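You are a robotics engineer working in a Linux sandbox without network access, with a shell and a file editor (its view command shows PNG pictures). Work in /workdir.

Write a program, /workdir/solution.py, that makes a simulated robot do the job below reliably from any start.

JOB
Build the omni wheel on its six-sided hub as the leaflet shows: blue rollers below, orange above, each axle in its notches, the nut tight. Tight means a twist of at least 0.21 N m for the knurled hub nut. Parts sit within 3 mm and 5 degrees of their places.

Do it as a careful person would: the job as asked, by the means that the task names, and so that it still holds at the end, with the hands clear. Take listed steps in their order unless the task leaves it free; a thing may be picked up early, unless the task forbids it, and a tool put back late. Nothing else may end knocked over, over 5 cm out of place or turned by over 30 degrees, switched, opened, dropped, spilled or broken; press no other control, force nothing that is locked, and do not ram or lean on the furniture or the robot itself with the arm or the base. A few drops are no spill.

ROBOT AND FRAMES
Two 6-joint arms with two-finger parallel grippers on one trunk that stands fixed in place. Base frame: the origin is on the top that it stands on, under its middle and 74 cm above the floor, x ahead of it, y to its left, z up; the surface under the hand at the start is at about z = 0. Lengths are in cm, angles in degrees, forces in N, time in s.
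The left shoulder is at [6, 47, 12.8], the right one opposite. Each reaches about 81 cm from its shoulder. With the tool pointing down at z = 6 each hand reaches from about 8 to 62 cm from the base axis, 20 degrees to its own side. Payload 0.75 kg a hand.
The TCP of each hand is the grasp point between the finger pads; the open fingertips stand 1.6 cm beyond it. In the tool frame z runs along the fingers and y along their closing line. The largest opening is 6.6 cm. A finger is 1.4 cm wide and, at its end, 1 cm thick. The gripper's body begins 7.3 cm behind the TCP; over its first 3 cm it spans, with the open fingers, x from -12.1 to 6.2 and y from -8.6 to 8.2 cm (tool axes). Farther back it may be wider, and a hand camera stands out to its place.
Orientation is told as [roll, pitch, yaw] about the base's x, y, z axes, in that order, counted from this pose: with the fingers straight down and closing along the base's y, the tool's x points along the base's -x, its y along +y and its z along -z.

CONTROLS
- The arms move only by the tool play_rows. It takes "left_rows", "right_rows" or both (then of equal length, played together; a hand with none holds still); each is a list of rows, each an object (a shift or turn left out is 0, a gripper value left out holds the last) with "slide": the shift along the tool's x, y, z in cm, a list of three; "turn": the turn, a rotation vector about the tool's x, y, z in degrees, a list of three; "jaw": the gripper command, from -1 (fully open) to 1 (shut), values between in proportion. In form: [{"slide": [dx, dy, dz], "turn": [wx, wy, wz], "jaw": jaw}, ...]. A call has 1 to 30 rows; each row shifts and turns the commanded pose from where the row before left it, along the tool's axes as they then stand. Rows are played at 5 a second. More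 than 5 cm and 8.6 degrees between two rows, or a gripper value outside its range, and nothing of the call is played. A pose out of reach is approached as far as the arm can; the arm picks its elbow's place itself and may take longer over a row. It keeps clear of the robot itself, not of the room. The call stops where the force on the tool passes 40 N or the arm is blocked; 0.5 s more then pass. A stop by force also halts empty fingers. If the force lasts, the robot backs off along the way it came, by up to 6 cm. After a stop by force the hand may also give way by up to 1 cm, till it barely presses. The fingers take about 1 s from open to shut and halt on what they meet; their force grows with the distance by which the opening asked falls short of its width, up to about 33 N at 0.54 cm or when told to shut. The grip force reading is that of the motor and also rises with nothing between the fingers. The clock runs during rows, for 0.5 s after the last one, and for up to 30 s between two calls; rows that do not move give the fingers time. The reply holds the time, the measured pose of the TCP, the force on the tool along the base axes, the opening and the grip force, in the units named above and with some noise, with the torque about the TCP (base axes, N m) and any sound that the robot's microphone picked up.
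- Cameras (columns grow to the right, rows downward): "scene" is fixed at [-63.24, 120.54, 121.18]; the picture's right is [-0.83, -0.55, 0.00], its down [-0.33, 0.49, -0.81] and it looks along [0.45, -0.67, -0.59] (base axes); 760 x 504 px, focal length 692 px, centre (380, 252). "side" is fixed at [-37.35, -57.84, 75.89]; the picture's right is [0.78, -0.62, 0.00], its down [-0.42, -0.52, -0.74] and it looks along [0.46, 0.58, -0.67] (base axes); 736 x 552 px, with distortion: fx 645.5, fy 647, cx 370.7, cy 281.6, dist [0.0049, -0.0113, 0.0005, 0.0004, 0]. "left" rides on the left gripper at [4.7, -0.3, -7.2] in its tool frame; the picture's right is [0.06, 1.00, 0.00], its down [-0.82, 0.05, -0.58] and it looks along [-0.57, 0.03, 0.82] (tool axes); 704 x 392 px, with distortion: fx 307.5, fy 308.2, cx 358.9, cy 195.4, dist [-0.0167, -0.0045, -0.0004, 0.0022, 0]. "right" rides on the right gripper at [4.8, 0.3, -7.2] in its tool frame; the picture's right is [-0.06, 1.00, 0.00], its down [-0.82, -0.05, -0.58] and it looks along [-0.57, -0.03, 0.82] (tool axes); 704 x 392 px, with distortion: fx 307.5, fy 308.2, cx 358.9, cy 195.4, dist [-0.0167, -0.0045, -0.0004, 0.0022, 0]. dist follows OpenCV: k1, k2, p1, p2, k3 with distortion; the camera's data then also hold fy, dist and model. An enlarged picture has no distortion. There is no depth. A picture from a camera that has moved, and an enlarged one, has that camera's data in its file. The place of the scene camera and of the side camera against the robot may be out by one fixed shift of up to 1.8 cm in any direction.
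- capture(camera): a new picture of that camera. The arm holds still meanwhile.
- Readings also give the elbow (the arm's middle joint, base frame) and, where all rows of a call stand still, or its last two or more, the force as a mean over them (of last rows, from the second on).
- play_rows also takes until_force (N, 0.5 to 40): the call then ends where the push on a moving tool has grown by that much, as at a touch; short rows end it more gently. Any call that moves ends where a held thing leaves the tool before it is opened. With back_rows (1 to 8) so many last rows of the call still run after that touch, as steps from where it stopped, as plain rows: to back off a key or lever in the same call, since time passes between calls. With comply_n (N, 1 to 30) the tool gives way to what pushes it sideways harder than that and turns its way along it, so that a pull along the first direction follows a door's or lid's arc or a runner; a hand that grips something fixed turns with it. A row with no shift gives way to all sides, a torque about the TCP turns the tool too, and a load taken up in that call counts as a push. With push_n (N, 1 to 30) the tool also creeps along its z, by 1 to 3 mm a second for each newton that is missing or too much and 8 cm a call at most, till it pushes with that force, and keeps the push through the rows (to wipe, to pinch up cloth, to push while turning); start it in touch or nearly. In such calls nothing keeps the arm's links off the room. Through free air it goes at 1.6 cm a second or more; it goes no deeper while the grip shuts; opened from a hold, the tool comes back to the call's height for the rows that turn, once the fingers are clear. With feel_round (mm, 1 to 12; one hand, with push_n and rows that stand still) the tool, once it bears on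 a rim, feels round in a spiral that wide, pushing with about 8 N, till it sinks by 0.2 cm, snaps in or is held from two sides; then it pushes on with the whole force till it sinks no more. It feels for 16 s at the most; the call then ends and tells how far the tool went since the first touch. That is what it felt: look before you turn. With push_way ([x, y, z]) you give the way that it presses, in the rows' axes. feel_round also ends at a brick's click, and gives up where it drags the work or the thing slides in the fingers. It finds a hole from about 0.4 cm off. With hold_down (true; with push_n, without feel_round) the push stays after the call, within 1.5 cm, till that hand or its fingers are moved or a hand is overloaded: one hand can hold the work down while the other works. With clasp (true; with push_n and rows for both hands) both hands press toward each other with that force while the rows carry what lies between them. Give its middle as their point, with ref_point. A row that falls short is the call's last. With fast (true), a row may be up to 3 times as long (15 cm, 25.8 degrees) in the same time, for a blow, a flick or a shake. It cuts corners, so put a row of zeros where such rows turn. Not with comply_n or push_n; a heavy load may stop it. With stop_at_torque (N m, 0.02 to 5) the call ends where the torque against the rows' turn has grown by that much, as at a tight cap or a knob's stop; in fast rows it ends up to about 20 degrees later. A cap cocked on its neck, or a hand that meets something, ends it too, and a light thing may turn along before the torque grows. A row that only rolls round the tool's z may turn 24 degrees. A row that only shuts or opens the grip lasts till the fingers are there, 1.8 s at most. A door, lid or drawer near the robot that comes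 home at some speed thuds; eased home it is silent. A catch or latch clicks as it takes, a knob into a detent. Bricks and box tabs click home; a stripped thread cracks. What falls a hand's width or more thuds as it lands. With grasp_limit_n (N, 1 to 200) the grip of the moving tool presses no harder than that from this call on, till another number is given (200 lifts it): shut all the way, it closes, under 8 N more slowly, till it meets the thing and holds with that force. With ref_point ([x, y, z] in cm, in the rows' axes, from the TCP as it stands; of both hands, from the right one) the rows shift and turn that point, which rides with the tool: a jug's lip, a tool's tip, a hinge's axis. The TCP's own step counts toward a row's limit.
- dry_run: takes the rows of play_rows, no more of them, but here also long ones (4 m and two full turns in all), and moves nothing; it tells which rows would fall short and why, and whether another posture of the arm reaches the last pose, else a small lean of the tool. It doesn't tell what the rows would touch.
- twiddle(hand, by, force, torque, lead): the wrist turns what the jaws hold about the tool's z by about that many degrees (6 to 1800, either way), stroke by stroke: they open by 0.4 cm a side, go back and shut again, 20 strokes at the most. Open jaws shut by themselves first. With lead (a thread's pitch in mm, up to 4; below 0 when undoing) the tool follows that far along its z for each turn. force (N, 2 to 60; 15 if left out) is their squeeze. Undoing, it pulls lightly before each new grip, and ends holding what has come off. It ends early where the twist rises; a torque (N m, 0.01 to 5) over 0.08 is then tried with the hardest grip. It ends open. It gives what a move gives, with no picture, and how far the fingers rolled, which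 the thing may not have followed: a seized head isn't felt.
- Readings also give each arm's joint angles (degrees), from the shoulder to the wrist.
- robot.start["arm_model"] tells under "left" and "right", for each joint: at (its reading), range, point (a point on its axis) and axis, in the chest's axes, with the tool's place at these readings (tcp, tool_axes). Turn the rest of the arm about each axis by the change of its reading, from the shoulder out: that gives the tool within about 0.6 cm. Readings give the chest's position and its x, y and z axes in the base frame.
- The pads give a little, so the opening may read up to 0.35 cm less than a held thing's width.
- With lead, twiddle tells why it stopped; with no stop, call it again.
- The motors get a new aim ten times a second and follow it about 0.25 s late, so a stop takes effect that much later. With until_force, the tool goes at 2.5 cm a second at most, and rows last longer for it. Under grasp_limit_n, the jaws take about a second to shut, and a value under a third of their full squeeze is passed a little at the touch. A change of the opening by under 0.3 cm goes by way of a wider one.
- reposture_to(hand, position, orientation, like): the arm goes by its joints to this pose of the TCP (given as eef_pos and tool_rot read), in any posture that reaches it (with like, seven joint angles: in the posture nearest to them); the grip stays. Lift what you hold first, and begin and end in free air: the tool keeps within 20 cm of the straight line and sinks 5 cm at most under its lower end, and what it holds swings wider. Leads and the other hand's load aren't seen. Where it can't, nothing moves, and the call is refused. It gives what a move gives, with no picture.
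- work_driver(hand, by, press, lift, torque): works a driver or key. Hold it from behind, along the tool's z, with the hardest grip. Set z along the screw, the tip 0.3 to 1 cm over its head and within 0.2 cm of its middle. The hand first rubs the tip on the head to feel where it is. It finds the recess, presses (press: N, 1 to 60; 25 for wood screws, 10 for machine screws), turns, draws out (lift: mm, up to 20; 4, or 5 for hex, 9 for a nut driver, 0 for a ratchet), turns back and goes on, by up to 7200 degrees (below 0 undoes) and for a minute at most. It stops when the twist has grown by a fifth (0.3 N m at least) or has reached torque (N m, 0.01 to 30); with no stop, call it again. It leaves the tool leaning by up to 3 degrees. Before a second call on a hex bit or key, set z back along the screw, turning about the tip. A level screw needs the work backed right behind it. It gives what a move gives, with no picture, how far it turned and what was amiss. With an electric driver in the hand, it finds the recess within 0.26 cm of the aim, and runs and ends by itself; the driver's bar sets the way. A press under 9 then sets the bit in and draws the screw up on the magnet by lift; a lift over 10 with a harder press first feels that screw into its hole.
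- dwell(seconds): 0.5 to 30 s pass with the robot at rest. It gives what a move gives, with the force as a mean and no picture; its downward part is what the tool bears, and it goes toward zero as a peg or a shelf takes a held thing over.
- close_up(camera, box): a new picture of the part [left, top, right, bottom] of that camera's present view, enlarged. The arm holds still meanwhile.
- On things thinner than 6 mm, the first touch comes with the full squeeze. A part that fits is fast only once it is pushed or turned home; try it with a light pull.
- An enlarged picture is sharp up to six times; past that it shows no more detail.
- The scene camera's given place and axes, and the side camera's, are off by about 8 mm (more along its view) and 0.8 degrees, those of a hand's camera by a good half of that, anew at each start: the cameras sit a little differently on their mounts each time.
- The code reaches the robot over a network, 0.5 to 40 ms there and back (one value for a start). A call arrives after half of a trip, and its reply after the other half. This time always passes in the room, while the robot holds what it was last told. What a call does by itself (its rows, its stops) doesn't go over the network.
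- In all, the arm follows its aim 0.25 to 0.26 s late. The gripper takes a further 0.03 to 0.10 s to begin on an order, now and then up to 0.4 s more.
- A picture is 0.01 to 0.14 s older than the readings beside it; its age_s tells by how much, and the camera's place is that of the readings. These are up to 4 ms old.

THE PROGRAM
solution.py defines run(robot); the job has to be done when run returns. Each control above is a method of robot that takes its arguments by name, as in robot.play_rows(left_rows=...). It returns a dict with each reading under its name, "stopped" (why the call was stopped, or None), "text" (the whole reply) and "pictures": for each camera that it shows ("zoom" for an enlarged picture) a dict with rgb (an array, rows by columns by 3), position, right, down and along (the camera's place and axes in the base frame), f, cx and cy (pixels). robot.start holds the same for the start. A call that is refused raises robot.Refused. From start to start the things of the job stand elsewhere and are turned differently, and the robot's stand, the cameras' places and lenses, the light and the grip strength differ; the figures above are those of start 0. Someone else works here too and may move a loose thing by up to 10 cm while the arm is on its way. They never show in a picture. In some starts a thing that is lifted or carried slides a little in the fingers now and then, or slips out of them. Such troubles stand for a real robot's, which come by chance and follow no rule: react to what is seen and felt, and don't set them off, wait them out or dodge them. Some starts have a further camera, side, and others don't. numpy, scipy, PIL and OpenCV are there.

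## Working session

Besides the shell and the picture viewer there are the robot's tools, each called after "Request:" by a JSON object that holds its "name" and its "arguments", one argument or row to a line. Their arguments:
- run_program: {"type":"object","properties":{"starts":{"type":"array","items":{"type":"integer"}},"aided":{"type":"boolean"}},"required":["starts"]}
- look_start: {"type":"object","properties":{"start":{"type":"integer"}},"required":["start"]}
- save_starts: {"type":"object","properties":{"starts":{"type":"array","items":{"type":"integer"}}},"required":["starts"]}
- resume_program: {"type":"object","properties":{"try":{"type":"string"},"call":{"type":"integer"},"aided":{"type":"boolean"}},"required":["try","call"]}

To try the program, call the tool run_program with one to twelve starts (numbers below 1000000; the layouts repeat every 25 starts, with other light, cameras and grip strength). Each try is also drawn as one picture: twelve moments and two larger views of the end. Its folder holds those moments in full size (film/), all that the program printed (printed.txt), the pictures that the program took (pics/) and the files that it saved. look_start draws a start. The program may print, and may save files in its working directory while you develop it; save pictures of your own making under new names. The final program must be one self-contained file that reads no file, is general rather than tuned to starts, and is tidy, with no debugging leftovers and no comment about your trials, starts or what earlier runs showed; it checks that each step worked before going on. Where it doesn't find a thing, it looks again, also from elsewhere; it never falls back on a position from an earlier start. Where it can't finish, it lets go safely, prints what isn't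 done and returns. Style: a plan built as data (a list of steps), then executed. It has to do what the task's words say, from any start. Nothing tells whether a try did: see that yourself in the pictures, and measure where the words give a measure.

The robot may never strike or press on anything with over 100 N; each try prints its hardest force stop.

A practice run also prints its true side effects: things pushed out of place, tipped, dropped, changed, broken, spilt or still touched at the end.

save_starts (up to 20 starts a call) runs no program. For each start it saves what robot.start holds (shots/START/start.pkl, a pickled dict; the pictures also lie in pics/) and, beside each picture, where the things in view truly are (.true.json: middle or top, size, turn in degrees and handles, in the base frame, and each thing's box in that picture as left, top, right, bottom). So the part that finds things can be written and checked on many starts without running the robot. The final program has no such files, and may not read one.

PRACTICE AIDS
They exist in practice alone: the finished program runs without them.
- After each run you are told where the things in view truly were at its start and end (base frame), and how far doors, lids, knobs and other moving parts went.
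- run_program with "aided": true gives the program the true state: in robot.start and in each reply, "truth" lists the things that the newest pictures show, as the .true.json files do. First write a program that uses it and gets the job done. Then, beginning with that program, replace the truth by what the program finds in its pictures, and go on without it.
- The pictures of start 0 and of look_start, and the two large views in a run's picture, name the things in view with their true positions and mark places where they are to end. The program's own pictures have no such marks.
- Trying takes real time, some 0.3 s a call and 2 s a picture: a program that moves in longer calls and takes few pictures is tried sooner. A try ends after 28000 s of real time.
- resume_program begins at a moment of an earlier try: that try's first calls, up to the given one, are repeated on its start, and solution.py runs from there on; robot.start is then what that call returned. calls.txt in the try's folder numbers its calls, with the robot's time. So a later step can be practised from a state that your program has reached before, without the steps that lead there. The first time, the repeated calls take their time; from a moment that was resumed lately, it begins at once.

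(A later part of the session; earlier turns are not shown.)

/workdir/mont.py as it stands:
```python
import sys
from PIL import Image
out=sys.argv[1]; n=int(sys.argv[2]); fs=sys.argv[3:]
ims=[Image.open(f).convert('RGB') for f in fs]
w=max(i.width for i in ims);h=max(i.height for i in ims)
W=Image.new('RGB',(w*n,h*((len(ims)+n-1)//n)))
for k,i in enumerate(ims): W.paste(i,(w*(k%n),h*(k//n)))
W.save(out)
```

Request:
{"name": "run_program", "arguments": {
  "starts": [26,28,33,34,35,36,40,42,44,45]
}}

```text
start 26: the program ran to its end; ended at 848 s after 759 calls; force stops 0; side effects: none; picture: runs/043_start26/film.png
truly, at the start (base frame, cm): six-sided hub middle [20.1, -2.5, 3.5], turned -85.0 degrees; lower carrier middle [17.1, 16.2, 1.2], turned -98.0 degrees; middle carrier middle [16.7, -17.7, 1.6], turned -84.0 degrees; star cover middle [18.0, -30.2, 0.8], turned -84.0 degrees; blue roller middle [5.3, 30.7, 1.5], turned -98.0 degrees; blue roller middle [4.4, 23.7, 1.5], turned -98.0 degrees; blue roller middle [3.5, 16.8, 1.5], turned -98.0 degrees; blue roller middle [10.1, 30.0, 1.5], turned -98.0 degrees; blue roller middle [9.2, 23.1, 1.5], turned -98.0 degrees; blue roller middle [8.2, 16.1, 1.5], turned -98.0 degrees; orange roller middle [3.1, -18.4, 1.5], turned -84.0 degrees; orange roller middle [3.9, -25.4, 1.5], turned -84.0 degrees; orange roller middle [4.6, -32.4, 1.5], turned -84.0 degrees; orange roller middle [7.9, -17.9, 1.5], turned -84.0 degrees; orange roller middle [8.6, -24.9, 1.5], turned -84.0 degrees; orange roller middle [9.4, -31.9, 1.5], turned -84.0 degrees
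truly, at the end (base frame, cm): six-sided hub middle [18.2, -1.2, 3.5], turned 108.0 degrees; lower carrier middle [18.2, -1.2, 1.6], turned 47.0 degrees; middle carrier middle [18.2, -1.2, 3.6], turned -133.0 degrees; star cover middle [18.2, -1.2, 5.3], turned -132.0 degrees; blue roller middle [19.4, -5.0, 2.0], turned 17.0 degrees; blue roller middle [17.0, 2.6, 2.0], turned -163.0 degrees; blue roller middle [22.1, -2.0, 2.0], turned 77.0 degrees; blue roller middle [20.9, 1.8, 2.0], turned 137.0 degrees; blue roller middle [15.5, -4.0, 2.0], turned 136.0 degrees; blue roller middle [14.4, -0.2, 2.0], turned 77.0 degrees; orange roller middle [17.3, -5.0, 4.4], turned 167.0 degrees; orange roller middle [19.1, 2.7, 4.4], turned 167.0 degrees; orange roller middle [14.4, -2.3, 4.4], turned -73.0 degrees; orange roller middle [21.1, -3.9, 4.4], turned -133.0 degrees; orange roller middle [22.0, 0.0, 4.4], turned -73.0 degrees; orange roller middle [15.3, 1.5, 4.4], turned -133.0 degrees
The wheel is built and its nut is tight.

start 28: the program ran to its end; ended at 860 s after 826 calls; force stops 0; side effects: none; picture: runs/043_start28/film.png
truly, at the start (base frame, cm): six-sided hub middle [17.4, -1.0, 3.5], turned -77.0 degrees; lower carrier middle [18.2, 21.8, 1.2], turned -83.0 degrees; middle carrier middle [16.5, -14.5, 1.6], turned -82.0 degrees; star cover middle [18.3, -27.0, 0.8], turned -82.0 degrees; blue roller middle [3.1, 32.8, 1.5], turned -83.0 degrees; blue roller middle [4.0, 25.9, 1.5], turned -83.0 degrees; blue roller middle [4.9, 18.9, 1.5], turned -83.0 degrees; blue roller middle [7.9, 33.4, 1.5], turned -83.0 degrees; blue roller middle [8.8, 26.5, 1.5], turned -83.0 degrees; blue roller middle [9.7, 19.5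, 1.5], turned -83.0 degrees; orange roller middle [3.0, -15.8, 1.5], turned -82.0 degrees; orange roller middle [4.0, -22.7, 1.5], turned -82.0 degrees; orange roller middle [5.0, -29.6, 1.5], turned -82.0 degrees; orange roller middle [7.7, -15.1, 1.5], turned -82.0 degrees; orange roller middle [8.7, -22.0, 1.5], turned -82.0 degrees; orange roller middle [9.7, -29.0, 1.5], turned -82.0 degrees
truly, at the end (base frame, cm): six-sided hub middle [17.1, -0.5, 3.5], turned -83.0 degrees; lower carrier middle [17.1, -0.5, 1.6], turned -84.0 degrees; middle carrier middle [17.1, -0.5, 3.6], turned -84.0 degrees; star cover middle [17.1, -0.5, 5.3], turned -84.0 degrees; blue roller middle [13.5, 1.0, 2.0], turned -114.0 degrees; blue roller middle [17.6, -4.5, 2.0], turned -173.0 degrees; blue roller middle [14.0, -2.9, 2.0], turned -54.0 degrees; blue roller middle [16.6, 3.4, 2.0], turned -174.0 degrees; blue roller middle [20.8, -2.1, 2.0], turned -114.0 degrees; blue roller middle [20.3, 1.8, 2.0], turned -53.0 degrees; orange roller middle [13.2, -0.9, 4.4], turned -83.0 degrees; orange roller middle [18.6, 3.2, 4.4], turned -23.0 degrees; orange roller middle [15.6, -4.1, 4.4], turned -24.0 degrees; orange roller middle [21.1, 0.0, 4.4], turned -84.0 degrees; orange roller middle [19.5, -3.7, 4.4], turned -144.0 degrees; orange roller middle [14.7, 2.7, 4.4], turned -144.0 degrees
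The wheel is built and its nut is tight.

start 33: the program ran to its end; ended at 956 s after 1082 calls; force stops 0; side effects: none; picture: runs/043_start33/film.png
truly, at the start (base frame, cm): six-sided hub middle [19.1, -0.9, 3.5], turned -94.0 degrees; lower carrier middle [17.9, 16.6, 1.2], turned -102.0 degrees; middle carrier middle [17.8, -13.9, 1.6], turned -86.0 degrees; star cover middle [18.7, -26.5, 0.8], turned -86.0 degrees; blue roller middle [7.2, 31.9, 1.5], turned -102.0 degrees; blue roller middle [5.8, 25.1, 1.5], turned -102.0 degrees; blue roller middle [4.3, 18.2, 1.5], turned -102.0 degrees; blue roller middle [11.9, 30.9, 1.5], turned -102.0 degrees; blue roller middle [10.5, 24.1, 1.5], turned -102.0 degrees; blue roller middle [9.0, 17.2, 1.5], turned -102.0 degrees; orange roller middle [4.2, -14.2, 1.5], turned -86.0 degrees; orange roller middle [4.7, -21.1, 1.5], turned -86.0 degrees; orange roller middle [5.2, -28.1, 1.5], turned -86.0 degrees; orange roller middle [9.0, -13.8, 1.5], turned -86.0 degrees; orange roller middle [9.5, -20.8, 1.5], turned -86.0 degrees; orange roller middle [10.0, -27.8, 1.5], turned -86.0 degrees
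truly, at the end (base frame, cm): six-sided hub middle [19.0, -1.1, 3.5], turned 137.0 degrees; lower carrier middle [19.0, -1.2, 1.6], turned 137.0 degrees; middle carrier middle [19.0, -1.2, 3.6], turned -103.0 degrees; star cover middle [19.0, -1.2, 5.3], turned -103.0 degrees; blue roller middle [21.9, -3.9, 2.0], turned -133.0 degrees; blue roller middle [16.1, 1.5, 2.0], turned -133.0 degrees; blue roller middle [22.7, 0.0, 2.0], turned 107.0 degrees; blue roller middle [18.1, -5.0, 2.0], turned 167.0 degrees; blue roller middle [15.1, -2.3, 2.0], turned 107.0 degrees; blue roller middle [19.8, 2.7, 2.0], turned 167.0 degrees; orange roller middle [16.3, -4.1, 4.4], turned -44.0 degrees; orange roller middle [21.7, 1.7, 4.4], turned -43.0 degrees; orange roller middle [20.1, -5.0, 4.4], turned -163.0 degrees; orange roller middle [15.1, -0.2, 4.4], turned -103.0 degrees; orange roller middle [22.9, -2.1, 4.4], turned -103.0 degrees; orange roller middle [17.8, 2.6, 4.4], turned -163.0 degrees
start the nut: the hub nut is nowhere to be seen
start the nut: the hub nut is nowhere to be seen
start the nut: the hub nut is nowhere to be seen
start the nut: the hub nut is nowhere to be seen
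start the nut: the hub nut is nowhere to be seen
start the nut: the hub nut is nowhere to be seen
start the nut: the hub nut is nowhere to be seen
start the nut: the hub nut is nowhere to be seen
Not done: start the nut; run the nut down; tighten the nut.

start 34: the program ran to its end; ended at 872 s after 816 calls; force stops 0; side effects: none; picture: runs/043_start34/film.png
truly, at the start (base frame, cm): six-sided hub middle [20.2, 3.7, 3.5], turned -75.0 degrees; lower carrier middle [15.5, 17.2, 1.2], turned -90.0 degrees; middle carrier middle [19.2, -12.7, 1.6], turned -86.0 degrees; star cover middle [20.1, -25.3, 0.8], turned -86.0 degrees; blue roller middle [1.9, 30.1, 1.5], turned -90.0 degrees; blue roller middle [1.9, 23.1, 1.5], turned -90.0 degrees; blue roller middle [1.9, 16.1, 1.5], turned -90.0 degrees; blue roller middle [6.7, 30.0, 1.5], turned -90.0 degrees; blue roller middle [6.7, 23.0, 1.5], turned -90.0 degrees; blue roller middle [6.7, 16.0, 1.5], turned -90.0 degrees; orange roller middle [5.6, -12.9, 1.5], turned -86.0 degrees; orange roller middle [6.1, -19.9, 1.5], turned -86.0 degrees; orange roller middle [6.6, -26.9, 1.5], turned -86.0 degrees; orange roller middle [10.4, -12.6, 1.5], turned -86.0 degrees; orange roller middle [10.9, -19.6, 1.5], turned -86.0 degrees; orange roller middle [11.4, -26.6, 1.5], turned -86.0 degrees
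truly, at the end (base frame, cm): six-sided hub middle [17.2, 2.4, 3.5], turned 43.0 degrees; lower carrier middle [17.2, 2.5, 1.6], turned 43.0 degrees; middle carrier middle [17.2, 2.4, 3.6], turned 43.0 degrees; star cover middle [17.2, 2.4, 5.3], turned -77.0 degrees; blue roller middle [14.3, -0.3, 2.0], turned -48.0 degrees; blue roller middle [20.1, 5.1, 2.0], turned -47.0 degrees; blue roller middle [18.1, -1.4, 2.0], turned 13.0 degrees; blue roller middle [21.0, 1.3, 2.0], turned 73.0 degrees; blue roller middle [13.4, 3.7, 2.0], turned 73.0 degrees; blue roller middle [16.3, 6.3, 2.0], turned 13.0 degrees; orange roller middle [19.9, -0.5, 4.4], turned 42.0 degrees; orange roller middle [16.0, -1.4, 4.4], turned -18.0 degrees; orange roller middle [13.3, 1.5, 4.4], turned -77.0 degrees; orange roller middle [14.4, 5.3, 4.4], turned 42.0 degrees; orange roller middle [18.3, 6.2, 4.4], turned -18.0 degrees; orange roller middle [21.1, 3.2, 4.4], turned 103.0 degrees
The wheel is built and its nut is tight.

start 35: the program ran to its end; ended at 863 s after 754 calls; force stops 0; side effects: none; picture: runs/043_start35/film.png
truly, at the start (base frame, cm): six-sided hub middle [17.5, -0.9, 3.5], turned -86.0 degrees; lower carrier middle [20.6, 15.8, 1.2], turned -85.0 degrees; middle carrier middle [17.7, -18.1, 1.6], turned -93.0 degrees; star cover middle [17.0, -30.7, 0.8], turned -93.0 degrees; blue roller middle [5.9, 27.3, 1.5], turned -85.0 degrees; blue roller middle [6.5, 20.4, 1.5], turned -85.0 degrees; blue roller middle [7.1, 13.4, 1.5], turned -85.0 degrees; blue roller middle [10.7, 27.8, 1.5], turned -85.0 degrees; blue roller middle [11.3, 20.8, 1.5], turned -85.0 degrees; blue roller middle [11.9, 13.8, 1.5], turned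 -85.0 degrees; orange roller middle [4.1, -16.6, 1.5], turned -93.0 degrees; orange roller middle [3.7, -23.6, 1.5], turned -93.0 degrees; orange roller middle [3.3, -30.6, 1.5], turned -93.0 degrees; orange roller middle [8.9, -16.9, 1.5], turned -93.0 degrees; orange roller middle [8.5, -23.9, 1.5], turned -93.0 degrees; orange roller middle [8.1, -30.9, 1.5], turned -93.0 degrees
truly, at the end (base frame, cm): six-sided hub middle [17.8, -1.3, 3.5], turned 137.0 degrees; lower carrier middle [17.8, -1.3, 1.6], turned 139.0 degrees; middle carrier middle [17.8, -1.3, 3.6], turned -100.0 degrees; star cover middle [17.8, -1.4, 5.3], turned -101.0 degrees; blue roller middle [14.8, 1.3, 2.0], turned -131.0 degrees; blue roller middle [17.1, -5.2, 2.0], turned 169.0 degrees; blue roller middle [21.6, 0.0, 2.0], turned 108.0 degrees; blue roller middle [20.9, -3.9, 2.0], turned 48.0 degrees; blue roller middle [18.6, 2.6, 2.0], turned 169.0 degrees; blue roller middle [14.1, -2.6, 2.0], turned 109.0 degrees; orange roller middle [21.7, -2.1, 4.4], turned -100.0 degrees; orange roller middle [20.4, 1.7, 4.4], turned -40.0 degrees; orange roller middle [16.5, 2.5, 4.4], turned -160.0 degrees; orange roller middle [13.9, -0.6, 4.4], turned -100.0 degrees; orange roller middle [15.3, -4.4, 4.4], turned -40.0 degrees; orange roller middle [19.1, -5.1, 4.4], turned -160.0 degrees
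The wheel is built and its nut is tight.

start 36: the program ran to its end; ended at 844 s after 810 calls; force stops 0; side effects: none; picture: runs/043_start36/film.png
truly, at the start (base frame, cm): six-sided hub middle [16.7, 2.9, 3.5], turned -115.0 degrees; lower carrier middle [19.8, 21.3, 1.2], turned -74.0 degrees; middle carrier middle [19.9, -16.1, 1.6], turned -92.0 degrees; star cover middle [19.3, -28.7, 0.8], turned -92.0 degrees; blue roller middle [3.2, 29.9, 1.5], turned -74.0 degrees; blue roller middle [5.1, 23.1, 1.5], turned -74.0 degrees; blue roller middle [7.1, 16.4, 1.5], turned -74.0 degrees; blue roller middle [7.8, 31.2, 1.5], turned -74.0 degrees; blue roller middle [9.8, 24.5, 1.5], turned -74.0 degrees; blue roller middle [11.7, 17.7, 1.5], turned -74.0 degrees; orange roller middle [6.3, -14.8, 1.5], turned -92.0 degrees; orange roller middle [6.0, -21.8, 1.5], turned -92.0 degrees; orange roller middle [5.7, -28.8, 1.5], turned -92.0 degrees; orange roller middle [11.1, -15.0, 1.5], turned -92.0 degrees; orange roller middle [10.8, -22.0, 1.5], turned -92.0 degrees; orange roller middle [10.5, -29.0, 1.5], turned -92.0 degrees
truly, at the end (base frame, cm): six-sided hub middle [16.7, 3.0, 3.5], turned 29.0 degrees; lower carrier middle [16.6, 3.0, 1.6], turned 90.0 degrees; middle carrier middle [16.7, 3.0, 3.6], turned 150.0 degrees; star cover middle [16.7, 2.9, 5.3], turned -91.0 degrees; blue roller middle [20.1, 0.9, 2.0], turned 59.0 degrees; blue roller middle [13.2, 1.0, 2.0], turned 120.0 degrees; blue roller middle [16.6, 6.9, 2.0], turned -1.0 degrees; blue roller middle [20.1, 4.9, 2.0], turned 120.0 degrees; blue roller middle [16.7, -1.0, 2.0], turned 0.0 degrees; blue roller middle [13.3, 5.0, 2.0],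 turned 59.0 degrees; orange roller middle [12.7, 3.0, 4.4], turned 89.0 degrees; orange roller middle [18.7, 6.4, 4.4], turned 150.0 degrees; orange roller middle [18.7, -0.5, 4.4], turned -151.0 degrees; orange roller middle [14.7, -0.5, 4.4], turned 150.0 degrees; orange roller middle [20.7, 2.9, 4.4], turned 90.0 degrees; orange roller middle [14.7, 6.4, 4.4], turned -150.0 degrees
The wheel is built and its nut is tight.

start 40: the program ran to its end; ended at 835 s after 737 calls; force stops 0; side effects: none; picture: runs/043_start40/film.png
truly, at the start (base frame, cm): six-sided hub middle [20.2, 1.0, 3.5], turned -112.0 degrees; lower carrier middle [17.9, 18.9, 1.2], turned -77.0 degrees; middle carrier middle [19.4, -14.0, 1.6], turned -95.0 degrees; star cover middle [18.3, -26.6, 0.8], turned -95.0 degrees; blue roller middle [1.8, 28.4, 1.5], turned -77.0 degrees; blue roller middle [3.3, 21.6, 1.5], turned -77.0 degrees; blue roller middle [4.9, 14.7, 1.5], turned -77.0 degrees; blue roller middle [6.4, 29.5, 1.5], turned -77.0 degrees; blue roller middle [8.0, 22.6, 1.5], turned -77.0 degrees; blue roller middle [9.6, 15.8, 1.5], turned -77.0 degrees; orange roller middle [6.0, -12.1, 1.5], turned -95.0 degrees; orange roller middle [5.3, -19.1, 1.5], turned -95.0 degrees; orange roller middle [4.7, -26.1, 1.5], turned -95.0 degrees; orange roller middle [10.7, -12.5, 1.5], turned -95.0 degrees; orange roller middle [10.1, -19.5, 1.5], turned -95.0 degrees; orange roller middle [9.5, -26.5, 1.5], turned -95.0 degrees
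truly, at the end (base frame, cm): six-sided hub middle [20.3, 0.8, 3.5], turned 85.0 degrees; lower carrier middle [20.3, 0.8, 1.6], turned 145.0 degrees; middle carrier middle [20.2, 0.8, 3.6], turned 85.0 degrees; star cover middle [20.2, 0.8, 5.3], turned -95.0 degrees; blue roller middle [16.7, -0.9, 2.0], turned 115.0 degrees; blue roller middle [17.1, 3.1, 2.0], turned 55.0 degrees; blue roller middle [23.6, -1.5, 2.0], turned 54.0 degrees; blue roller middle [20.6, 4.8, 2.0], turned 175.0 degrees; blue roller middle [20.0, -3.2, 2.0], turned 175.0 degrees; blue roller middle [23.9, 2.5, 2.0], turned 115.0 degrees; orange roller middle [24.2, 0.5, 4.4], turned 85.0 degrees; orange roller middle [18.6, 4.4, 4.4], turned 25.0 degrees; orange roller middle [18.0, -2.5, 4.4], turned -35.0 degrees; orange roller middle [16.3, 1.1, 4.4], turned 85.0 degrees; orange roller middle [22.5, 4.1, 4.4], turned 145.0 degrees; orange roller middle [21.9, -2.8, 4.4], turned -156.0 degrees
The wheel is built and its nut is tight.

start 42: the program ran to its end; ended at 854 s after 790 calls; force stops 0; side effects: none; picture: runs/043_start42/film.png
truly, at the start (base frame, cm): six-sided hub middle [14.5, -2.6, 3.5], turned -68.0 degrees; lower carrier middle [15.3, 16.5, 1.2], turned -97.0 degrees; middle carrier middle [17.9, -16.9, 1.6], turned -89.0 degrees; star cover middle [18.2, -29.5, 0.8], turned -89.0 degrees; blue roller middle [3.4, 30.9, 1.5], turned -97.0 degrees; blue roller middle [2.5, 24.0, 1.5], turned -97.0 degrees; blue roller middle [1.7, 17.0, 1.5], turned -97.0 degrees; blue roller middle [8.2, 30.3, 1.5], turned -97.0 degrees; blue roller middle [7.3, 23.4, 1.5], turned -97.0 degrees; blue roller middle [6.4, 16.4, 1.5], turned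 -97.0 degrees; orange roller middle [4.3, -16.5, 1.5], turned -89.0 degrees; orange roller middle [4.5, -23.5, 1.5], turned -89.0 degrees; orange roller middle [4.6, -30.5, 1.5], turned -89.0 degrees; orange roller middle [9.1, -16.4, 1.5], turned -89.0 degrees; orange roller middle [9.3, -23.4, 1.5], turned -89.0 degrees; orange roller middle [9.4, -30.4, 1.5], turned -89.0 degrees
truly, at the end (base frame, cm): six-sided hub middle [17.4, -1.4, 3.5], turned 49.0 degrees; lower carrier middle [17.4, -1.4, 1.6], turned -10.0 degrees; middle carrier middle [17.3, -1.4, 3.6], turned -70.0 degrees; star cover middle [17.4, -1.4, 5.3], turned -130.0 degrees; blue roller middle [18.7, -5.2, 2.0], turned 20.0 degrees; blue roller middle [20.0, 1.6, 2.0], turned -40.0 degrees; blue roller middle [14.9, -4.5, 2.0], turned -40.0 degrees; blue roller middle [13.4, -0.7, 2.0], turned 80.0 degrees; blue roller middle [21.3, -2.1, 2.0], turned 80.0 degrees; blue roller middle [16.1, 2.3, 2.0], turned 20.0 degrees; orange roller middle [13.6, -2.7, 4.4], turned -70.0 degrees; orange roller middle [18.1, 2.6, 4.4], turned 170.0 degrees; orange roller middle [16.7, -5.3, 4.4], turned -10.0 degrees; orange roller middle [21.1, 0.0, 4.4], turned -70.0 degrees; orange roller middle [14.3, 1.3, 4.4], turned -130.0 degrees; orange roller middle [20.5, -3.9, 4.4], turned -130.0 degrees
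The wheel is built and its nut is tight.

start 44: the program ran to its end; ended at 867 s after 779 calls; force stops 0; side effects: none; picture: runs/043_start44/film.png
truly, at the start (base frame, cm): six-sided hub middle [15.2, -1.6, 3.5], turned -66.0 degrees; lower carrier middle [19.1, 17.1, 1.2], turned -88.0 degrees; middle carrier middle [19.0, -17.9, 1.6], turned -87.0 degrees; star cover middle [19.6, -30.4, 0.8], turned -87.0 degrees; blue roller middle [4.9, 29.3, 1.5], turned -88.0 degrees; blue roller middle [5.2, 22.3, 1.5], turned -88.0 degrees; blue roller middle [5.5, 15.3, 1.5], turned -88.0 degrees; blue roller middle [9.7, 29.5, 1.5], turned -88.0 degrees; blue roller middle [10.0, 22.5, 1.5], turned -88.0 degrees; blue roller middle [10.3, 15.5, 1.5], turned -88.0 degrees; orange roller middle [5.4, -17.8, 1.5], turned -87.0 degrees; orange roller middle [5.7, -24.8, 1.5], turned -87.0 degrees; orange roller middle [6.1, -31.8, 1.5], turned -87.0 degrees; orange roller middle [10.2, -17.6, 1.5], turned -87.0 degrees; orange roller middle [10.5, -24.6, 1.5], turned -87.0 degrees; orange roller middle [10.9, -31.6, 1.5], turned -87.0 degrees
truly, at the end (base frame, cm): six-sided hub middle [16.1, -1.5, 3.5], turned 49.0 degrees; lower carrier middle [16.0, -1.5, 1.6], turned 49.0 degrees; middle carrier middle [16.0, -1.5, 3.6], turned -131.0 degrees; star cover middle [16.0, -1.5, 5.3], turned -131.0 degrees; blue roller middle [12.1, -0.7, 2.0], turned 78.0 degrees; blue roller middle [18.6, 1.5, 2.0], turned -41.0 degrees; blue roller middle [13.4, -4.5, 2.0], turned -42.0 degrees; blue roller middle [14.7, 2.3, 2.0], turned 19.0 degrees; blue roller middle [17.3, -5.3, 2.0], turned 19.0 degrees; blue roller middle [19.9,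 -2.3, 2.0], turned 79.0 degrees; orange roller middle [15.2, -5.4, 4.4], turned 169.0 degrees; orange roller middle [16.8, 2.4, 4.4], turned 169.0 degrees; orange roller middle [19.8, -0.2, 4.4], turned -71.0 degrees; orange roller middle [19.0, -4.1, 4.4], turned -131.0 degrees; orange roller middle [13.1, 1.2, 4.4], turned -131.0 degrees; orange roller middle [12.3, -2.7, 4.4], turned -71.0 degrees
The wheel is built and its nut is tight.

start 45: the program ran to its end; ended at 963 s after 868 calls; force stops 0; side effects: none; picture: runs/043_start45/film.png
truly, at the start (base frame, cm): six-sided hub middle [17.9, -3.1, 3.5], turned -87.0 degrees; lower carrier middle [19.4, 14.6, 1.2], turned -91.0 degrees; middle carrier middle [20.5, -20.3, 1.6], turned -100.0 degrees; star cover middle [18.4, -32.8, 0.8], turned -100.0 degrees; blue roller middle [6.1, 27.6, 1.5], turned -91.0 degrees; blue roller middle [5.9, 20.6, 1.5], turned -91.0 degrees; blue roller middle [5.8, 13.6, 1.5], turned -91.0 degrees; blue roller middle [10.9, 27.5, 1.5], turned -91.0 degrees; blue roller middle [10.7, 20.5, 1.5], turned -91.0 degrees; blue roller middle [10.6, 13.5, 1.5], turned -91.0 degrees; orange roller middle [7.2, -17.4, 1.5], turned -100.0 degrees; orange roller middle [6.0, -24.3, 1.5], turned -100.0 degrees; orange roller middle [4.9, -31.2, 1.5], turned -100.0 degrees; orange roller middle [12.0, -18.2, 1.5], turned -100.0 degrees; orange roller middle [10.8, -25.1, 1.5], turned -100.0 degrees; orange roller middle [9.6, -32.0, 1.5], turned -100.0 degrees
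truly, at the end (base frame, cm): six-sided hub middle [17.5, -1.7, 3.5], turned 89.0 degrees; lower carrier middle [17.5, -1.7, 1.6], turned 89.0 degrees; middle carrier middle [17.5, -1.6, 3.6], turned -150.0 degrees; star cover middle [17.5, -1.6, 5.3], turned -151.0 degrees; blue roller middle [17.5, 2.3, 2.0], turned 179.0 degrees; blue roller middle [20.9, 0.3, 2.0], turned 120.0 degrees; blue roller middle [20.9, -3.7, 2.0], turned 59.0 degrees; blue roller middle [17.4, -5.7, 2.0], turned 0.0 degrees; blue roller middle [14.0, -3.6, 2.0], turned 119.0 degrees; blue roller middle [14.1, 0.4, 2.0], turned 59.0 degrees; orange roller middle [19.5, -5.1, 4.4], turned -150.0 degrees; orange roller middle [19.6, 1.8, 4.4], turned 150.0 degrees; orange roller middle [15.5, -5.1, 4.4], turned 150.0 degrees; orange roller middle [15.5, 1.8, 4.4], turned -151.0 degrees; orange roller middle [13.6, -1.6, 4.4], turned -90.0 degrees; orange roller middle [21.5, -1.7, 4.4], turned -90.0 degrees
lay in orange roller 6: a orange roller is not in its notches
The wheel is built and its nut is tight.
```

```bash
cd /workdir; for s in 26 28 33 34 35 36 40 42 44 45; do echo "== $s"; grep -E "Trouble|Error|!!|sound|END" runs/043_start$s/log.txt | cut -c1-200 | head -8; done; grep -E "survey" runs/043_start33/log.txt | cut -c1-330 | head -20; awk '/STEP start the nut/{p++} p==1' runs/043_start33/log.txt | cut -c1-200 | head -50
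```

```text
== 26
[144 c753 t840] !! play_rows stopped in row 4 (left hand): the torque grew by the amount asked; the commanded pose is now the measured one
[145 c759 t848] END cpu 88
== 28
[142 c820 t853] !! play_rows stopped in row 7 (left hand): the torque grew by the amount asked; the commanded pose is now the measured one
[143 c826 t860] END cpu 92
== 33
[137 c670 t628] Trouble start the nut Trouble('the hub nut is nowhere to be seen') | find:1260 < pick:1371 < start_nut:1707
[152 c735 t681] Trouble start the nut Trouble('the hub nut is nowhere to be seen') | find:1260 < pick:1371 < start_nut:1707
[167 c800 t733] Trouble start the nut Trouble('the hub nut is nowhere to be seen') | find:1260 < pick:1371 < start_nut:1707
[176 c844 t765] Trouble start the nut Trouble('the hub nut is nowhere to be seen') | find:1260 < pick:1371 < start_nut:1707
[191 c909 t818] Trouble start the nut Trouble('the hub nut is nowhere to be seen') | find:1260 < pick:1371 < start_nut:1707
[206 c974 t870] Trouble start the nut Trouble('the hub nut is nowhere to be seen') | find:1260 < pick:1371 < start_nut:1707
[220 c1035 t919] Trouble start the nut Trouble('the hub nut is nowhere to be seen') | find:1260 < pick:1371 < start_nut:1707
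[229 c1079 t951] Trouble start the nut Trouble('the hub nut is nowhere to be seen') | find:1260 < pick:1371 < start_nut:1707
== 34
[161 c810 t865] !! play_rows stopped in row 10 (left hand): the torque grew by the amount asked; the commanded pose is now the measured one
[162 c816 t872] END cpu 100
== 35
[143 c748 t855] !! play_rows stopped in row 7 (left hand): the torque grew by the amount asked; the commanded pose is now the measured one
[144 c754 t863] END cpu 87
== 36
[147 c804 t837] !! play_rows stopped in row 6 (left hand): the torque grew by the amount asked; the commanded pose is now the measured one
[148 c810 t844] END cpu 98
== 40
[140 c731 t827] !! play_rows stopped in row 3 (left hand): the torque grew by the amount asked; the commanded pose is now the measured one
[141 c737 t835] END cpu 88
== 42
[148 c784 t846] !! play_rows stopped in row 7 (left hand): the torque grew by the amount asked; the commanded pose is now the measured one
[149 c790 t854] END cpu 91
== 44
[141 c773 t859] !! play_rows stopped in row 4 (left hand): the torque grew by the amount asked; the commanded pose is now the measured one
[142 c779 t867] END cpu 89
== 45
[117 c575 t570] Trouble lay in orange roller 6 Trouble('a orange roller is not in its notches') | count_rollers:1623 < put_roller:1665
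[165 c862 t955] !! play_rows stopped in row 3 (left hand): the torque grew by the amount asked; the commanded pose is now the measured one
[166 c868 t963] END cpu 99
[2 c14 t10] survey {'lower carrier': [[17.6, 16.3]], 'blue roller': [[6.9, 31.6], [11.6, 30.7], [4.0, 17.8], [10.2, 23.7], [8.7, 16.8]], 'hub nut': [[20.1, 27.7]]}
[8 c45 t32] survey {'lower carrier': [[17.8, 16.6]], 'blue roller': [[6.9, 31.6], [11.6, 30.7], [4.0, 17.8], [10.2, 23.7], [8.7, 16.8]], 'hub nut': [[20.1, 27.7]], 'middle carrier': [[19.4, -15.2]], 'star cover': [[20.1, -27.6]], 'orange roller': [[11.4, -28.7], [11.1, -21.8], [6.2, -15.4], [10.8, -15.1], [6.8, -29.4], [6.8, -21
[14 c72 t55] survey {'lower carrier': [[17.8, 16.6]], 'blue roller': [[6.9, 31.6], [11.6, 30.7], [4.0, 17.8], [10.2, 23.7], [8.7, 16.8]], 'hub nut': [[20.1, 27.7]], 'middle carrier': [[18.5, -13.9]], 'star cover': [[20.1, -27.6]], 'orange roller': [[11.4, -28.7], [11.1, -21.8], [6.2, -15.4], [10.8, -15.1], [6.8, -29.4], [6.8, -2
[58 c309 t273] survey {'lower carrier': [], 'blue roller': [], 'hub nut': [[20.1, 27.7]], 'middle carrier': [[18.5, -13.9]], 'star cover': [[20.1, -27.6]], 'orange roller': [[11.4, -28.7], [11.1, -21.8], [6.2, -15.4], [10.8, -15.1], [6.8, -29.4], [6.8, -21.8]], 'hub': []}
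[59 c313 t275] survey {'lower carrier': [], 'blue roller': [[5.7, 25.1]], 'hub nut': [[20.1, 27.7]], 'middle carrier': [[18.5, -13.9]], 'star cover': [[20.1, -27.6]], 'orange roller': [[11.4, -28.7], [11.1, -21.8], [6.2, -15.4], [10.8, -15.1], [6.8, -29.4], [6.8, -21.8]], 'hub': []}
[124 c618 t588] survey {'lower carrier': [], 'blue roller': [], 'hub nut': [[20.3, 28.0]], 'middle carrier': [], 'star cover': [], 'orange roller': [], 'hub': []}
[126 c626 t593] survey {'lower carrier': [], 'blue roller': [], 'hub nut': [[20.5, 28.0]], 'middle carrier': [], 'star cover': [], 'orange roller': [], 'hub': []}
[128 c634 t600] survey {'lower carrier': [], 'blue roller': [], 'hub nut': [], 'middle carrier': [], 'star cover': [], 'orange roller': [], 'hub': []}
[129 c638 t602] survey {'lower carrier': [], 'blue roller': [], 'hub nut': [[20.3, 27.5]], 'middle carrier': [], 'star cover': [], 'orange roller': [], 'hub': []}
[131 c646 t607] survey {'lower carrier': [], 'blue roller': [], 'hub nut': [[20.2, 28.0]], 'middle carrier': [], 'star cover': [], 'orange roller': [], 'hub': []}
[133 c654 t614] survey {'lower carrier': [], 'blue roller': [], 'hub nut': [[20.5, 28.0]], 'middle carrier': [], 'star cover': [], 'orange roller': [], 'hub': []}
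[135 c662 t621] survey {'lower carrier': [], 'blue roller': [], 'hub nut': [], 'middle carrier': [], 'star cover': [], 'orange roller': [], 'hub': []}
[136 c666 t624] survey {'lower carrier': [], 'blue roller': [], 'hub nut': [[20.2, 28.2]], 'middle carrier': [], 'star cover': [], 'orange roller': [], 'hub': []}
[137 c670 t628] survey {'lower carrier': [], 'blue roller': [], 'hub nut': [], 'middle carrier': [], 'star cover': [], 'orange roller': [], 'hub': []}
[139 c683 t640] survey {'lower carrier': [], 'blue roller': [], 'hub nut': [[20.2, 28.0]], 'middle carrier': [], 'star cover': [], 'orange roller': [], 'hub': []}
[141 c691 t646] survey {'lower carrier': [], 'blue roller': [], 'hub nut': [[20.5, 28.0]], 'middle carrier': [], 'star cover': [], 'orange roller': [], 'hub': []}
[143 c699 t652] survey {'lower carrier': [], 'blue roller': [], 'hub nut': [], 'middle carrier': [], 'star cover': [], 'orange roller': [], 'hub': []}
[144 c703 t654] survey {'lower carrier': [], 'blue roller': [], 'hub nut': [[20.3, 27.5]], 'middle carrier': [], 'star cover': [], 'orange roller': [], 'hub': []}
[146 c711 t660] survey {'lower carrier': [], 'blue roller': [], 'hub nut': [[20.1, 28.0]], 'middle carrier': [], 'star cover': [], 'orange roller': [], 'hub': []}
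[148 c719 t667] survey {'lower carrier': [], 'blue roller': [], 'hub nut': [[20.5, 28.0]], 'middle carrier': [], 'star cover': [], 'orange roller': [], 'hub': []}
[121 c601 t573] STEP start the nut left cpu 71
[121 c604 t577]  move r [ 20. -34.  20.] yaw 50 miss [-0.07  0.1   0.09]
[121 c607 t581]  move l [19.7  2.1 12. ] yaw -90 miss [-0.    0.02 -0.07]
[122 c608 t581]    recognise wheel  [0.89] 0.2s
[122 c608 t581]    fit 0.89 n569 inn [ 0.01  0.05 -0.08 -0.1  -0.04 -0.05] sd [2.05 1.65 1.15 6.6 ]
[122 c608 t581] inspect star cover True [18.88 -1.25  0.05] -163.2
[122 c613 t585]  move l [20.1 28.2  5.9] yaw -90 miss [ 0.02 -0.02  0.02]
[123 c614 t585]    recognise hub nut  [0.26 0.28 0.26] 0.4s
[123 c614 t585] inspect hub nut False [20.05 27.73  0.44] -90.0
[123 c617 t588]  move l [16. 28. 20.] yaw -90 miss [ 0.13  0.11 -0.2 ]
[124 c618 t588] survey {'lower carrier': [], 'blue roller': [], 'hub nut': [[20.3, 28.0]], 'middle carrier': [], 'star cover': [], 'orange roller': [], 'hub': []}
[124 c621 t590]  move l [20.3 28.5  5.9] yaw -90 miss [ 0.1  -0.01  0.32]
[125 c622 t590]    recognise hub nut  [0.3  0.27 0.28] 0.3s
[125 c622 t590] inspect hub nut False [20.25 27.97  0.44] -90.0
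[125 c625 t593]  move l [ 6. 25. 20.] yaw -90 miss [ 0.01  0.02 -0.13]
[126 c626 t593] survey {'lower carrier': [], 'blue roller': [], 'hub nut': [[20.5, 28.0]], 'middle carrier': [], 'star cover': [], 'orange roller': [], 'hub': []}
[126 c629 t596]  move l [20.5 28.5  5.9] yaw -90 miss [ 0.04 -0.04  0.03]
[127 c630 t596]    recognise hub nut  [] 0.0s
[127 c630 t596] inspect hub nut False [20.47 27.97  0.44] -90.0
[127 c633 t600]  move l [17.  8. 20.] yaw -90 miss [-0.03 -0.   -0.02]
[128 c634 t600] survey {'lower carrier': [], 'blue roller': [], 'hub nut': [], 'middle carrier': [], 'star cover': [], 'orange roller': [], 'hub': []}
[128 c637 t602]  move l [11. 16. 22.] yaw -90 miss [-0.05 -0.06 -0.19]
[129 c638 t602] survey {'lower carrier': [], 'blue roller': [], 'hub nut': [[20.3, 27.5]], 'middle carrier': [], 'star cover': [], 'orange roller': [], 'hub': []}
[129 c641 t604]  move l [20.3 28.   5.9] yaw -90 miss [-0.01 -0.02 -0.01]
[130 c642 t604]    recognise hub nut  [] 0.0s
[130 c642 t604] inspect hub nut False [20.28 27.49  0.44] -90.0
[130 c645 t607]  move l [23. 26. 24.] yaw -100 miss [-0.01  0.12 -0.12]
[131 c646 t607] survey {'lower carrier': [], 'blue roller': [], 'hub nut': [[20.2, 28.0]], 'middle carrier': [], 'star cover': [], 'orange roller': [], 'hub': []}
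[131 c649 t610]  move l [20.2 28.5  5.9] yaw -90 miss [-0.04 -0.04  0.09]
[132 c650 t610]    recognise hub nut  [0.28 0.3  0.29] 0.3s
[132 c650 t610] inspect hub nut False [20.16 27.98  0.44] -90.0
[132 c653 t614]  move l [ 0. 24. 22.] yaw -100 miss [ 0.01  0.07 -0.03]
[133 c654 t614] survey {'lower carrier': [], 'blue roller': [], 'hub nut': [[20.5, 28.0]], 'middle carrier': [], 'star cover': [], 'orange roller': [], 'hub': []}
[133 c657 t617]  move l [20.5 28.5  5.9] yaw -90 miss [0.03 0.06 0.02]
[134 c658 t617]    recognise hub nut  [0.29 0.26 0.28] 0.3s
[134 c658 t617] inspect hub nut False [20.48 28.01  0.44] -90.0
[134 c661 t621]  move l [17. 34. 22.] yaw -170 miss [ 0.03 -0.07  0.12]
[135 c662 t621] survey {'lower carrier': [], 'blue roller': [], 'hub nut': [], 'middle carrier': [], 'star cover': [], 'orange roller': [], 'hub': []}
[135 c665 t624]  move l [18. 14. 24.] yaw -170 miss [ 0.02 -0.1  -0.03]
[136 c666 t624] survey {'lower carrier': [], 'blue roller': [], 'hub nut': [[20.2, 28.2]], 'middle carrier': [], 'star cover': [], 'orange roller': [], 'hub': []}
[136 c669 t628]  move l [20.2 28.7  5.9] yaw -90 miss [0.03 0.   0.03]
[137 c670 t628]    recognise hub nut  [0.27 0.27 0.3 ] 0.4s
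[137 c670 t628] inspect hub nut False [20.15 28.19  0.44] -90.0
[137 c670 t628] survey {'lower carrier': [], 'blue roller': [], 'hub nut': [], 'middle carrier': [], 'star cover': [], 'orange roller': [], 'hub': []}
[137 c670 t628] Trouble start the nut Trouble('the hub nut is nowhere to be seen') | find:1260 < pick:1371 < start_nut:1707
[137 c670 t628] STEP empty the hands  cpu 77
[137 c672 t632]  move l [20.2 28.7 10.5] yaw -90 miss [ 0.05 -0.08  0.08]
```

View /workdir/runs/043_start33/film.png

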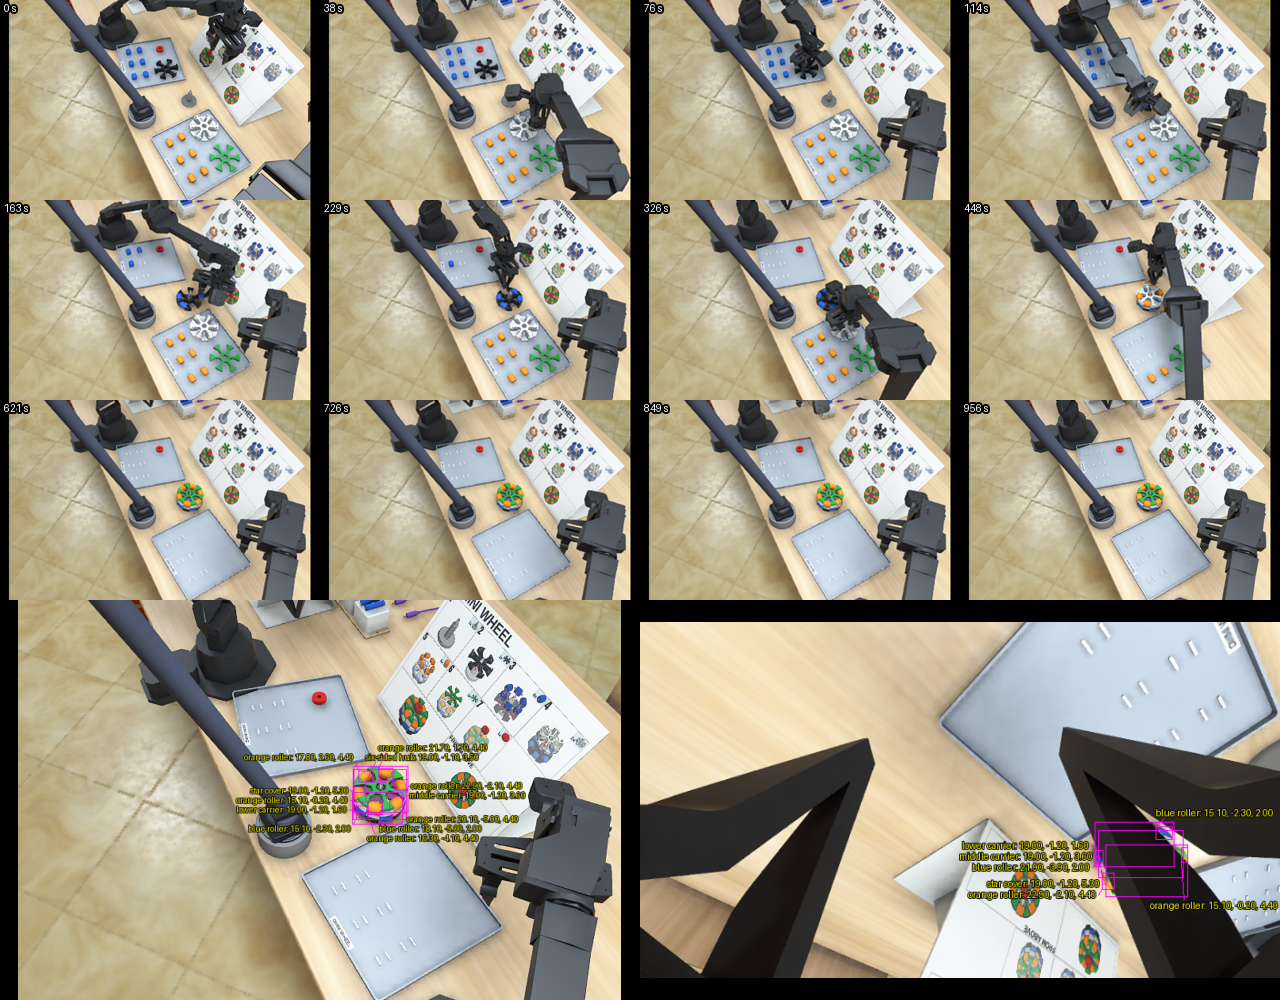

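```bash
cd /workdir; python mont.py v/m.png 3 runs/043_start33/p123.jpg runs/043_start33/p124.jpg runs/043_start33/p127.jpg runs/043_start33/p002.jpg runs/043_start33/p122.jpg runs/043_start33/p130.jpg; ls runs/043_start33/pics | head -5; ls runs/043_start33/pics | wc -l; cat dev/ld.py
```

```text
000_left.json
000_left.png
000_right.json
000_right.png
000_scene.json
466
import sys,os,glob
sys.path.insert(0,'/workdir');os.chdir('/tmp')
from solution import *
import solution as S
def load(f):
    return UPK(open(glob.glob('/workdir/runs/'+f)[0],'rb')).load()
```

View /workdir/v/m.png

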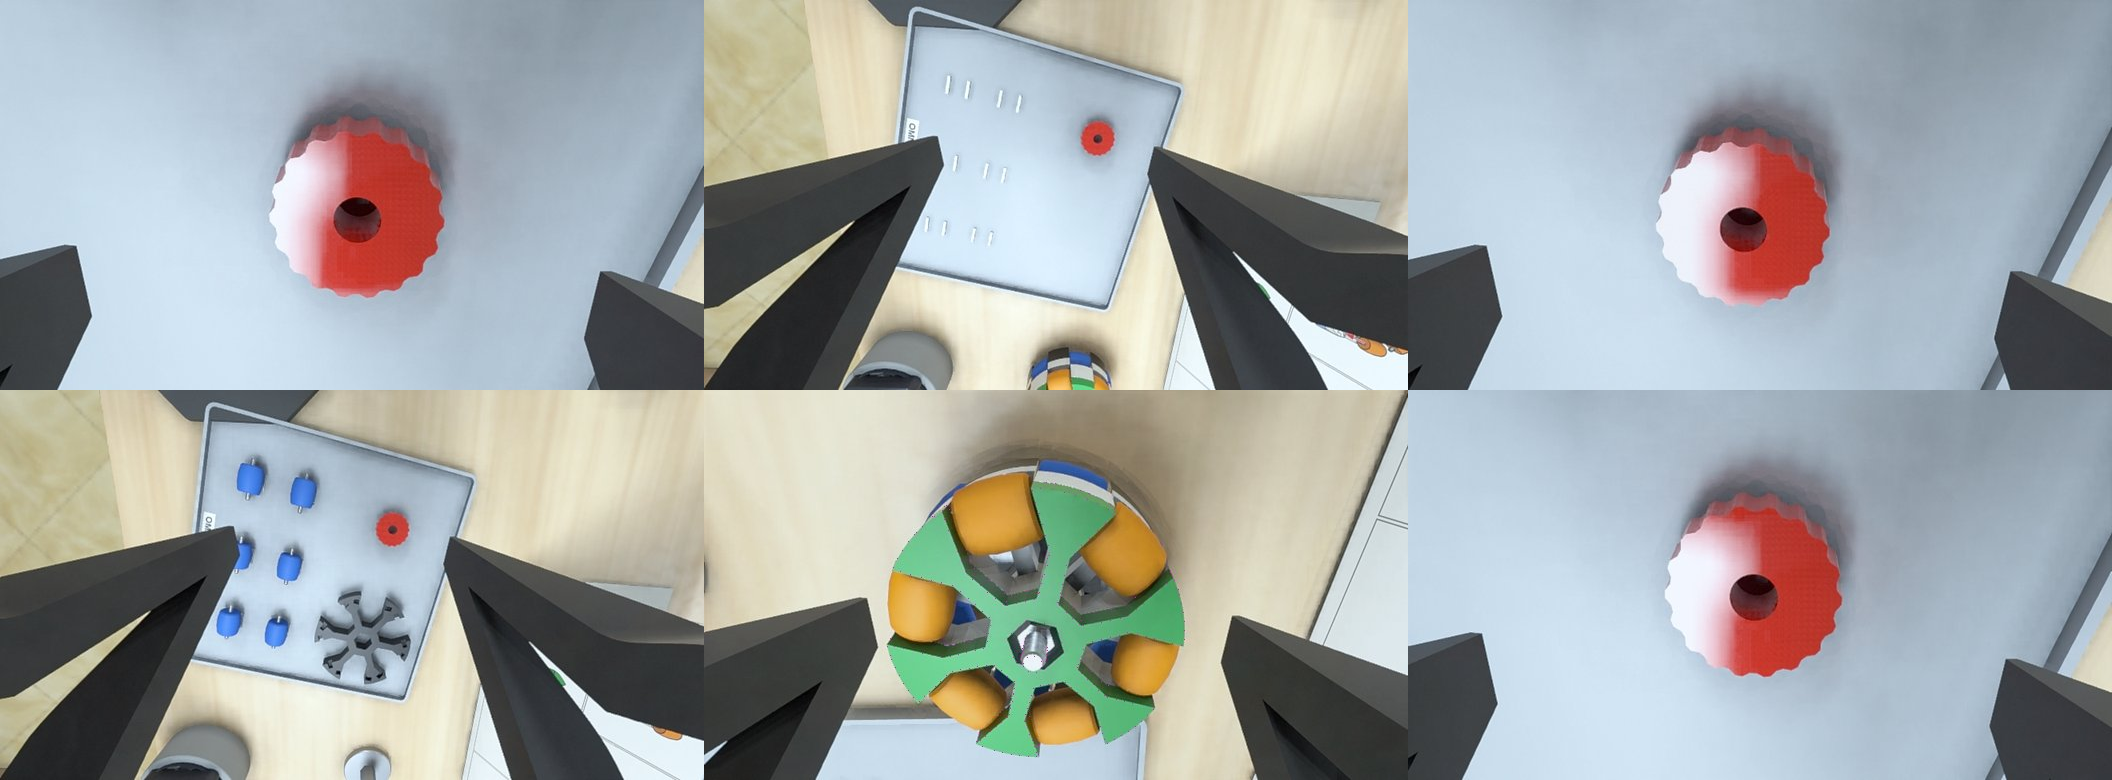

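```bash
cd /workdir; ls runs/043_start33/pics | grep -E "zoom.png" | sed -n '120,132p'; ls runs/043_start33/*.pkl | tail -20 | head -8; cat runs/043_start33/pics/$(ls runs/043_start33/pics | grep -E "zoom.json" | sed -n '123p'); grep -n "recognise hub nut\|track hub nut" runs/04[13]*/log.txt | cut -c1-110 | awk -F'\\[' '{print $1, $3}' | grep -v start33 | head -70
```

```text
492_zoom.png
495_zoom.png
500_zoom.png
506_zoom.png
510_zoom.png
517_zoom.png
520_zoom.png
523_zoom.png
533_zoom.png
539_zoom.png
542_zoom.png
546_zoom.png
553_zoom.png
runs/043_start33/state0342.pkl
runs/043_start33/state0374.pkl
runs/043_start33/state0378.pkl
runs/043_start33/state0405.pkl
runs/043_start33/state0432.pkl
runs/043_start33/state0459.pkl
runs/043_start33/state0504.pkl
runs/043_start33/state0541.pkl
{"position": [6.68, -27.66, 15.37], "right": [-0.9977, 0.061, -0.0319], "down": [0.0332, 0.8324, 0.5532], "along": [0.0603, 0.5509, -0.8324], "f": 681.3, "cx": 336.9, "cy": 411.1, "age_s": 0.039}runs/041_start0/log.txt:882: 0.28 0.99] 0.2s
runs/041_start0/log.txt:887: 0.99] 0.1s
runs/041_start0/log.txt:893: 0.96] 0.1s
runs/041_start0/log.txt:901: 0.91] 0.1s
runs/041_start0/log.txt:908: 0.89] 0.1s
runs/041_start13/log.txt:789: 1.] 0.1s
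runs/041_start13/log.txt:794: 0.97] 0.1s
runs/041_start13/log.txt:800: 0.95] 0.1s
runs/041_start13/log.txt:810: 0.94] 0.1s
runs/041_start13/log.txt:817: 0.97] 0.1s
runs/041_start16/log.txt:836: 1.] 0.1s
runs/041_start16/log.txt:841: 0.99] 0.2s
runs/041_start16/log.txt:847: 0.94] 0.1s
runs/041_start16/log.txt:855: 0.91] 0.1s
runs/041_start16/log.txt:862: 0.86] 0.1s
runs/041_start18/log.txt:820: ] 0.0s
runs/041_start18/log.txt:825: 1.] 0.1s
runs/041_start18/log.txt:830: 0.99] 0.1s
runs/041_start18/log.txt:836: 0.97] 0.1s
runs/041_start18/log.txt:844: 0.9] 0.1s
runs/041_start18/log.txt:851: 0.95] 0.1s
runs/041_start24/log.txt:813: ] 0.0s
runs/041_start24/log.txt:818: 1.] 0.1s
runs/041_start24/log.txt:823: 0.99] 0.1s
runs/041_start24/log.txt:829: 0.93] 0.1s
runs/041_start24/log.txt:837: 0.92] 0.1s
runs/041_start24/log.txt:844: 0.96] 0.1s
runs/041_start4/log.txt:903: 1.] 0.1s
runs/041_start4/log.txt:908: 0.99] 0.1s
runs/041_start4/log.txt:914: 0.95] 0.1s
runs/041_start4/log.txt:924: 0.92] 0.1s
runs/041_start4/log.txt:931: 0.95] 0.1s
runs/041_start5/log.txt:811: 0.26 0.24 1.  ] 0.4s
runs/041_start5/log.txt:816: 0.99] 0.2s
runs/041_start5/log.txt:822: 0.98] 0.1s
runs/041_start5/log.txt:832: 0.91] 0.1s
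runs/041_start5/log.txt:839: 0.91] 0.1s
runs/041_start6/log.txt:776: ] 0.0s
runs/041_start6/log.txt:781: 1.] 0.1s
runs/041_start6/log.txt:786: 0.97] 0.2s
runs/041_start6/log.txt:792: 0.95] 0.1s
runs/041_start6/log.txt:800: 0.95] 0.1s
runs/041_start6/log.txt:807: 0.96] 0.1s
runs/043_start26/log.txt:782: 1.] 0.1s
runs/043_start26/log.txt:787: 0.99] 0.1s
runs/043_start26/log.txt:793: 0.93] 0.1s
runs/043_start26/log.txt:801: 0.94] 0.1s
runs/043_start26/log.txt:808: 0.94] 0.1s
runs/043_start28/log.txt:797: ] 0.0s
runs/043_start28/log.txt:802: 1.] 0.1s
runs/043_start28/log.txt:807: 0.99] 0.1s
runs/043_start28/log.txt:813: 0.97] 0.1s
runs/043_start28/log.txt:821: 0.87] 0.1s
runs/043_start28/log.txt:828: 0.92] 0.1s
runs/043_start34/log.txt:853: 0.37 0.37 0.37] 0.3s
runs/043_start34/log.txt:858: 0.25 0.22 0.29] 0.4s
runs/043_start34/log.txt:863: 0.23 0.24 0.28] 0.3s
runs/043_start34/log.txt:872: 0.52 1.  ] 0.2s
runs/043_start34/log.txt:877: 0.99] 0.2s
runs/043_start34/log.txt:883: 0.95] 0.1s
runs/043_start34/log.txt:893: 0.89] 0.1s
runs/043_start34/log.txt:900: 0.93] 0.1s
runs/043_start35/log.txt:795: ] 0.0s
runs/043_start35/log.txt:800: 1.] 0.1s
runs/043_start35/log.txt:805: 0.99] 0.1s
runs/043_start35/log.txt:811: 0.96] 0.1s
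runs/043_start35/log.txt:823: 0.94] 0.1s
runs/043_start35/log.txt:830: 0.96] 0.1s
runs/043_start36/log.txt:802: ] 0.0s
runs/043_start36/log.txt:807: 1.] 0.1s
```

```bash
cd /workdir; F=""; for s in 041_start18 041_start24 041_start6 043_start28 043_start35 043_start36 043_start34 041_start5 041_start0; do n=$(grep -m1 "recognise hub nut" runs/$s/log.txt | sed 's/^\[\([0-9]*\).*/\1/'); F="$F runs/$s/p$(printf %03d $n).jpg"; done; echo $F; python mont.py v/m.png 3 $F
```

```text
runs/041_start18/p124.jpg runs/041_start24/p128.jpg runs/041_start6/p124.jpg runs/043_start28/p123.jpg runs/043_start35/p124.jpg runs/043_start36/p128.jpg runs/043_start34/p136.jpg runs/041_start5/p124.jpg runs/041_start0/p134.jpg
```

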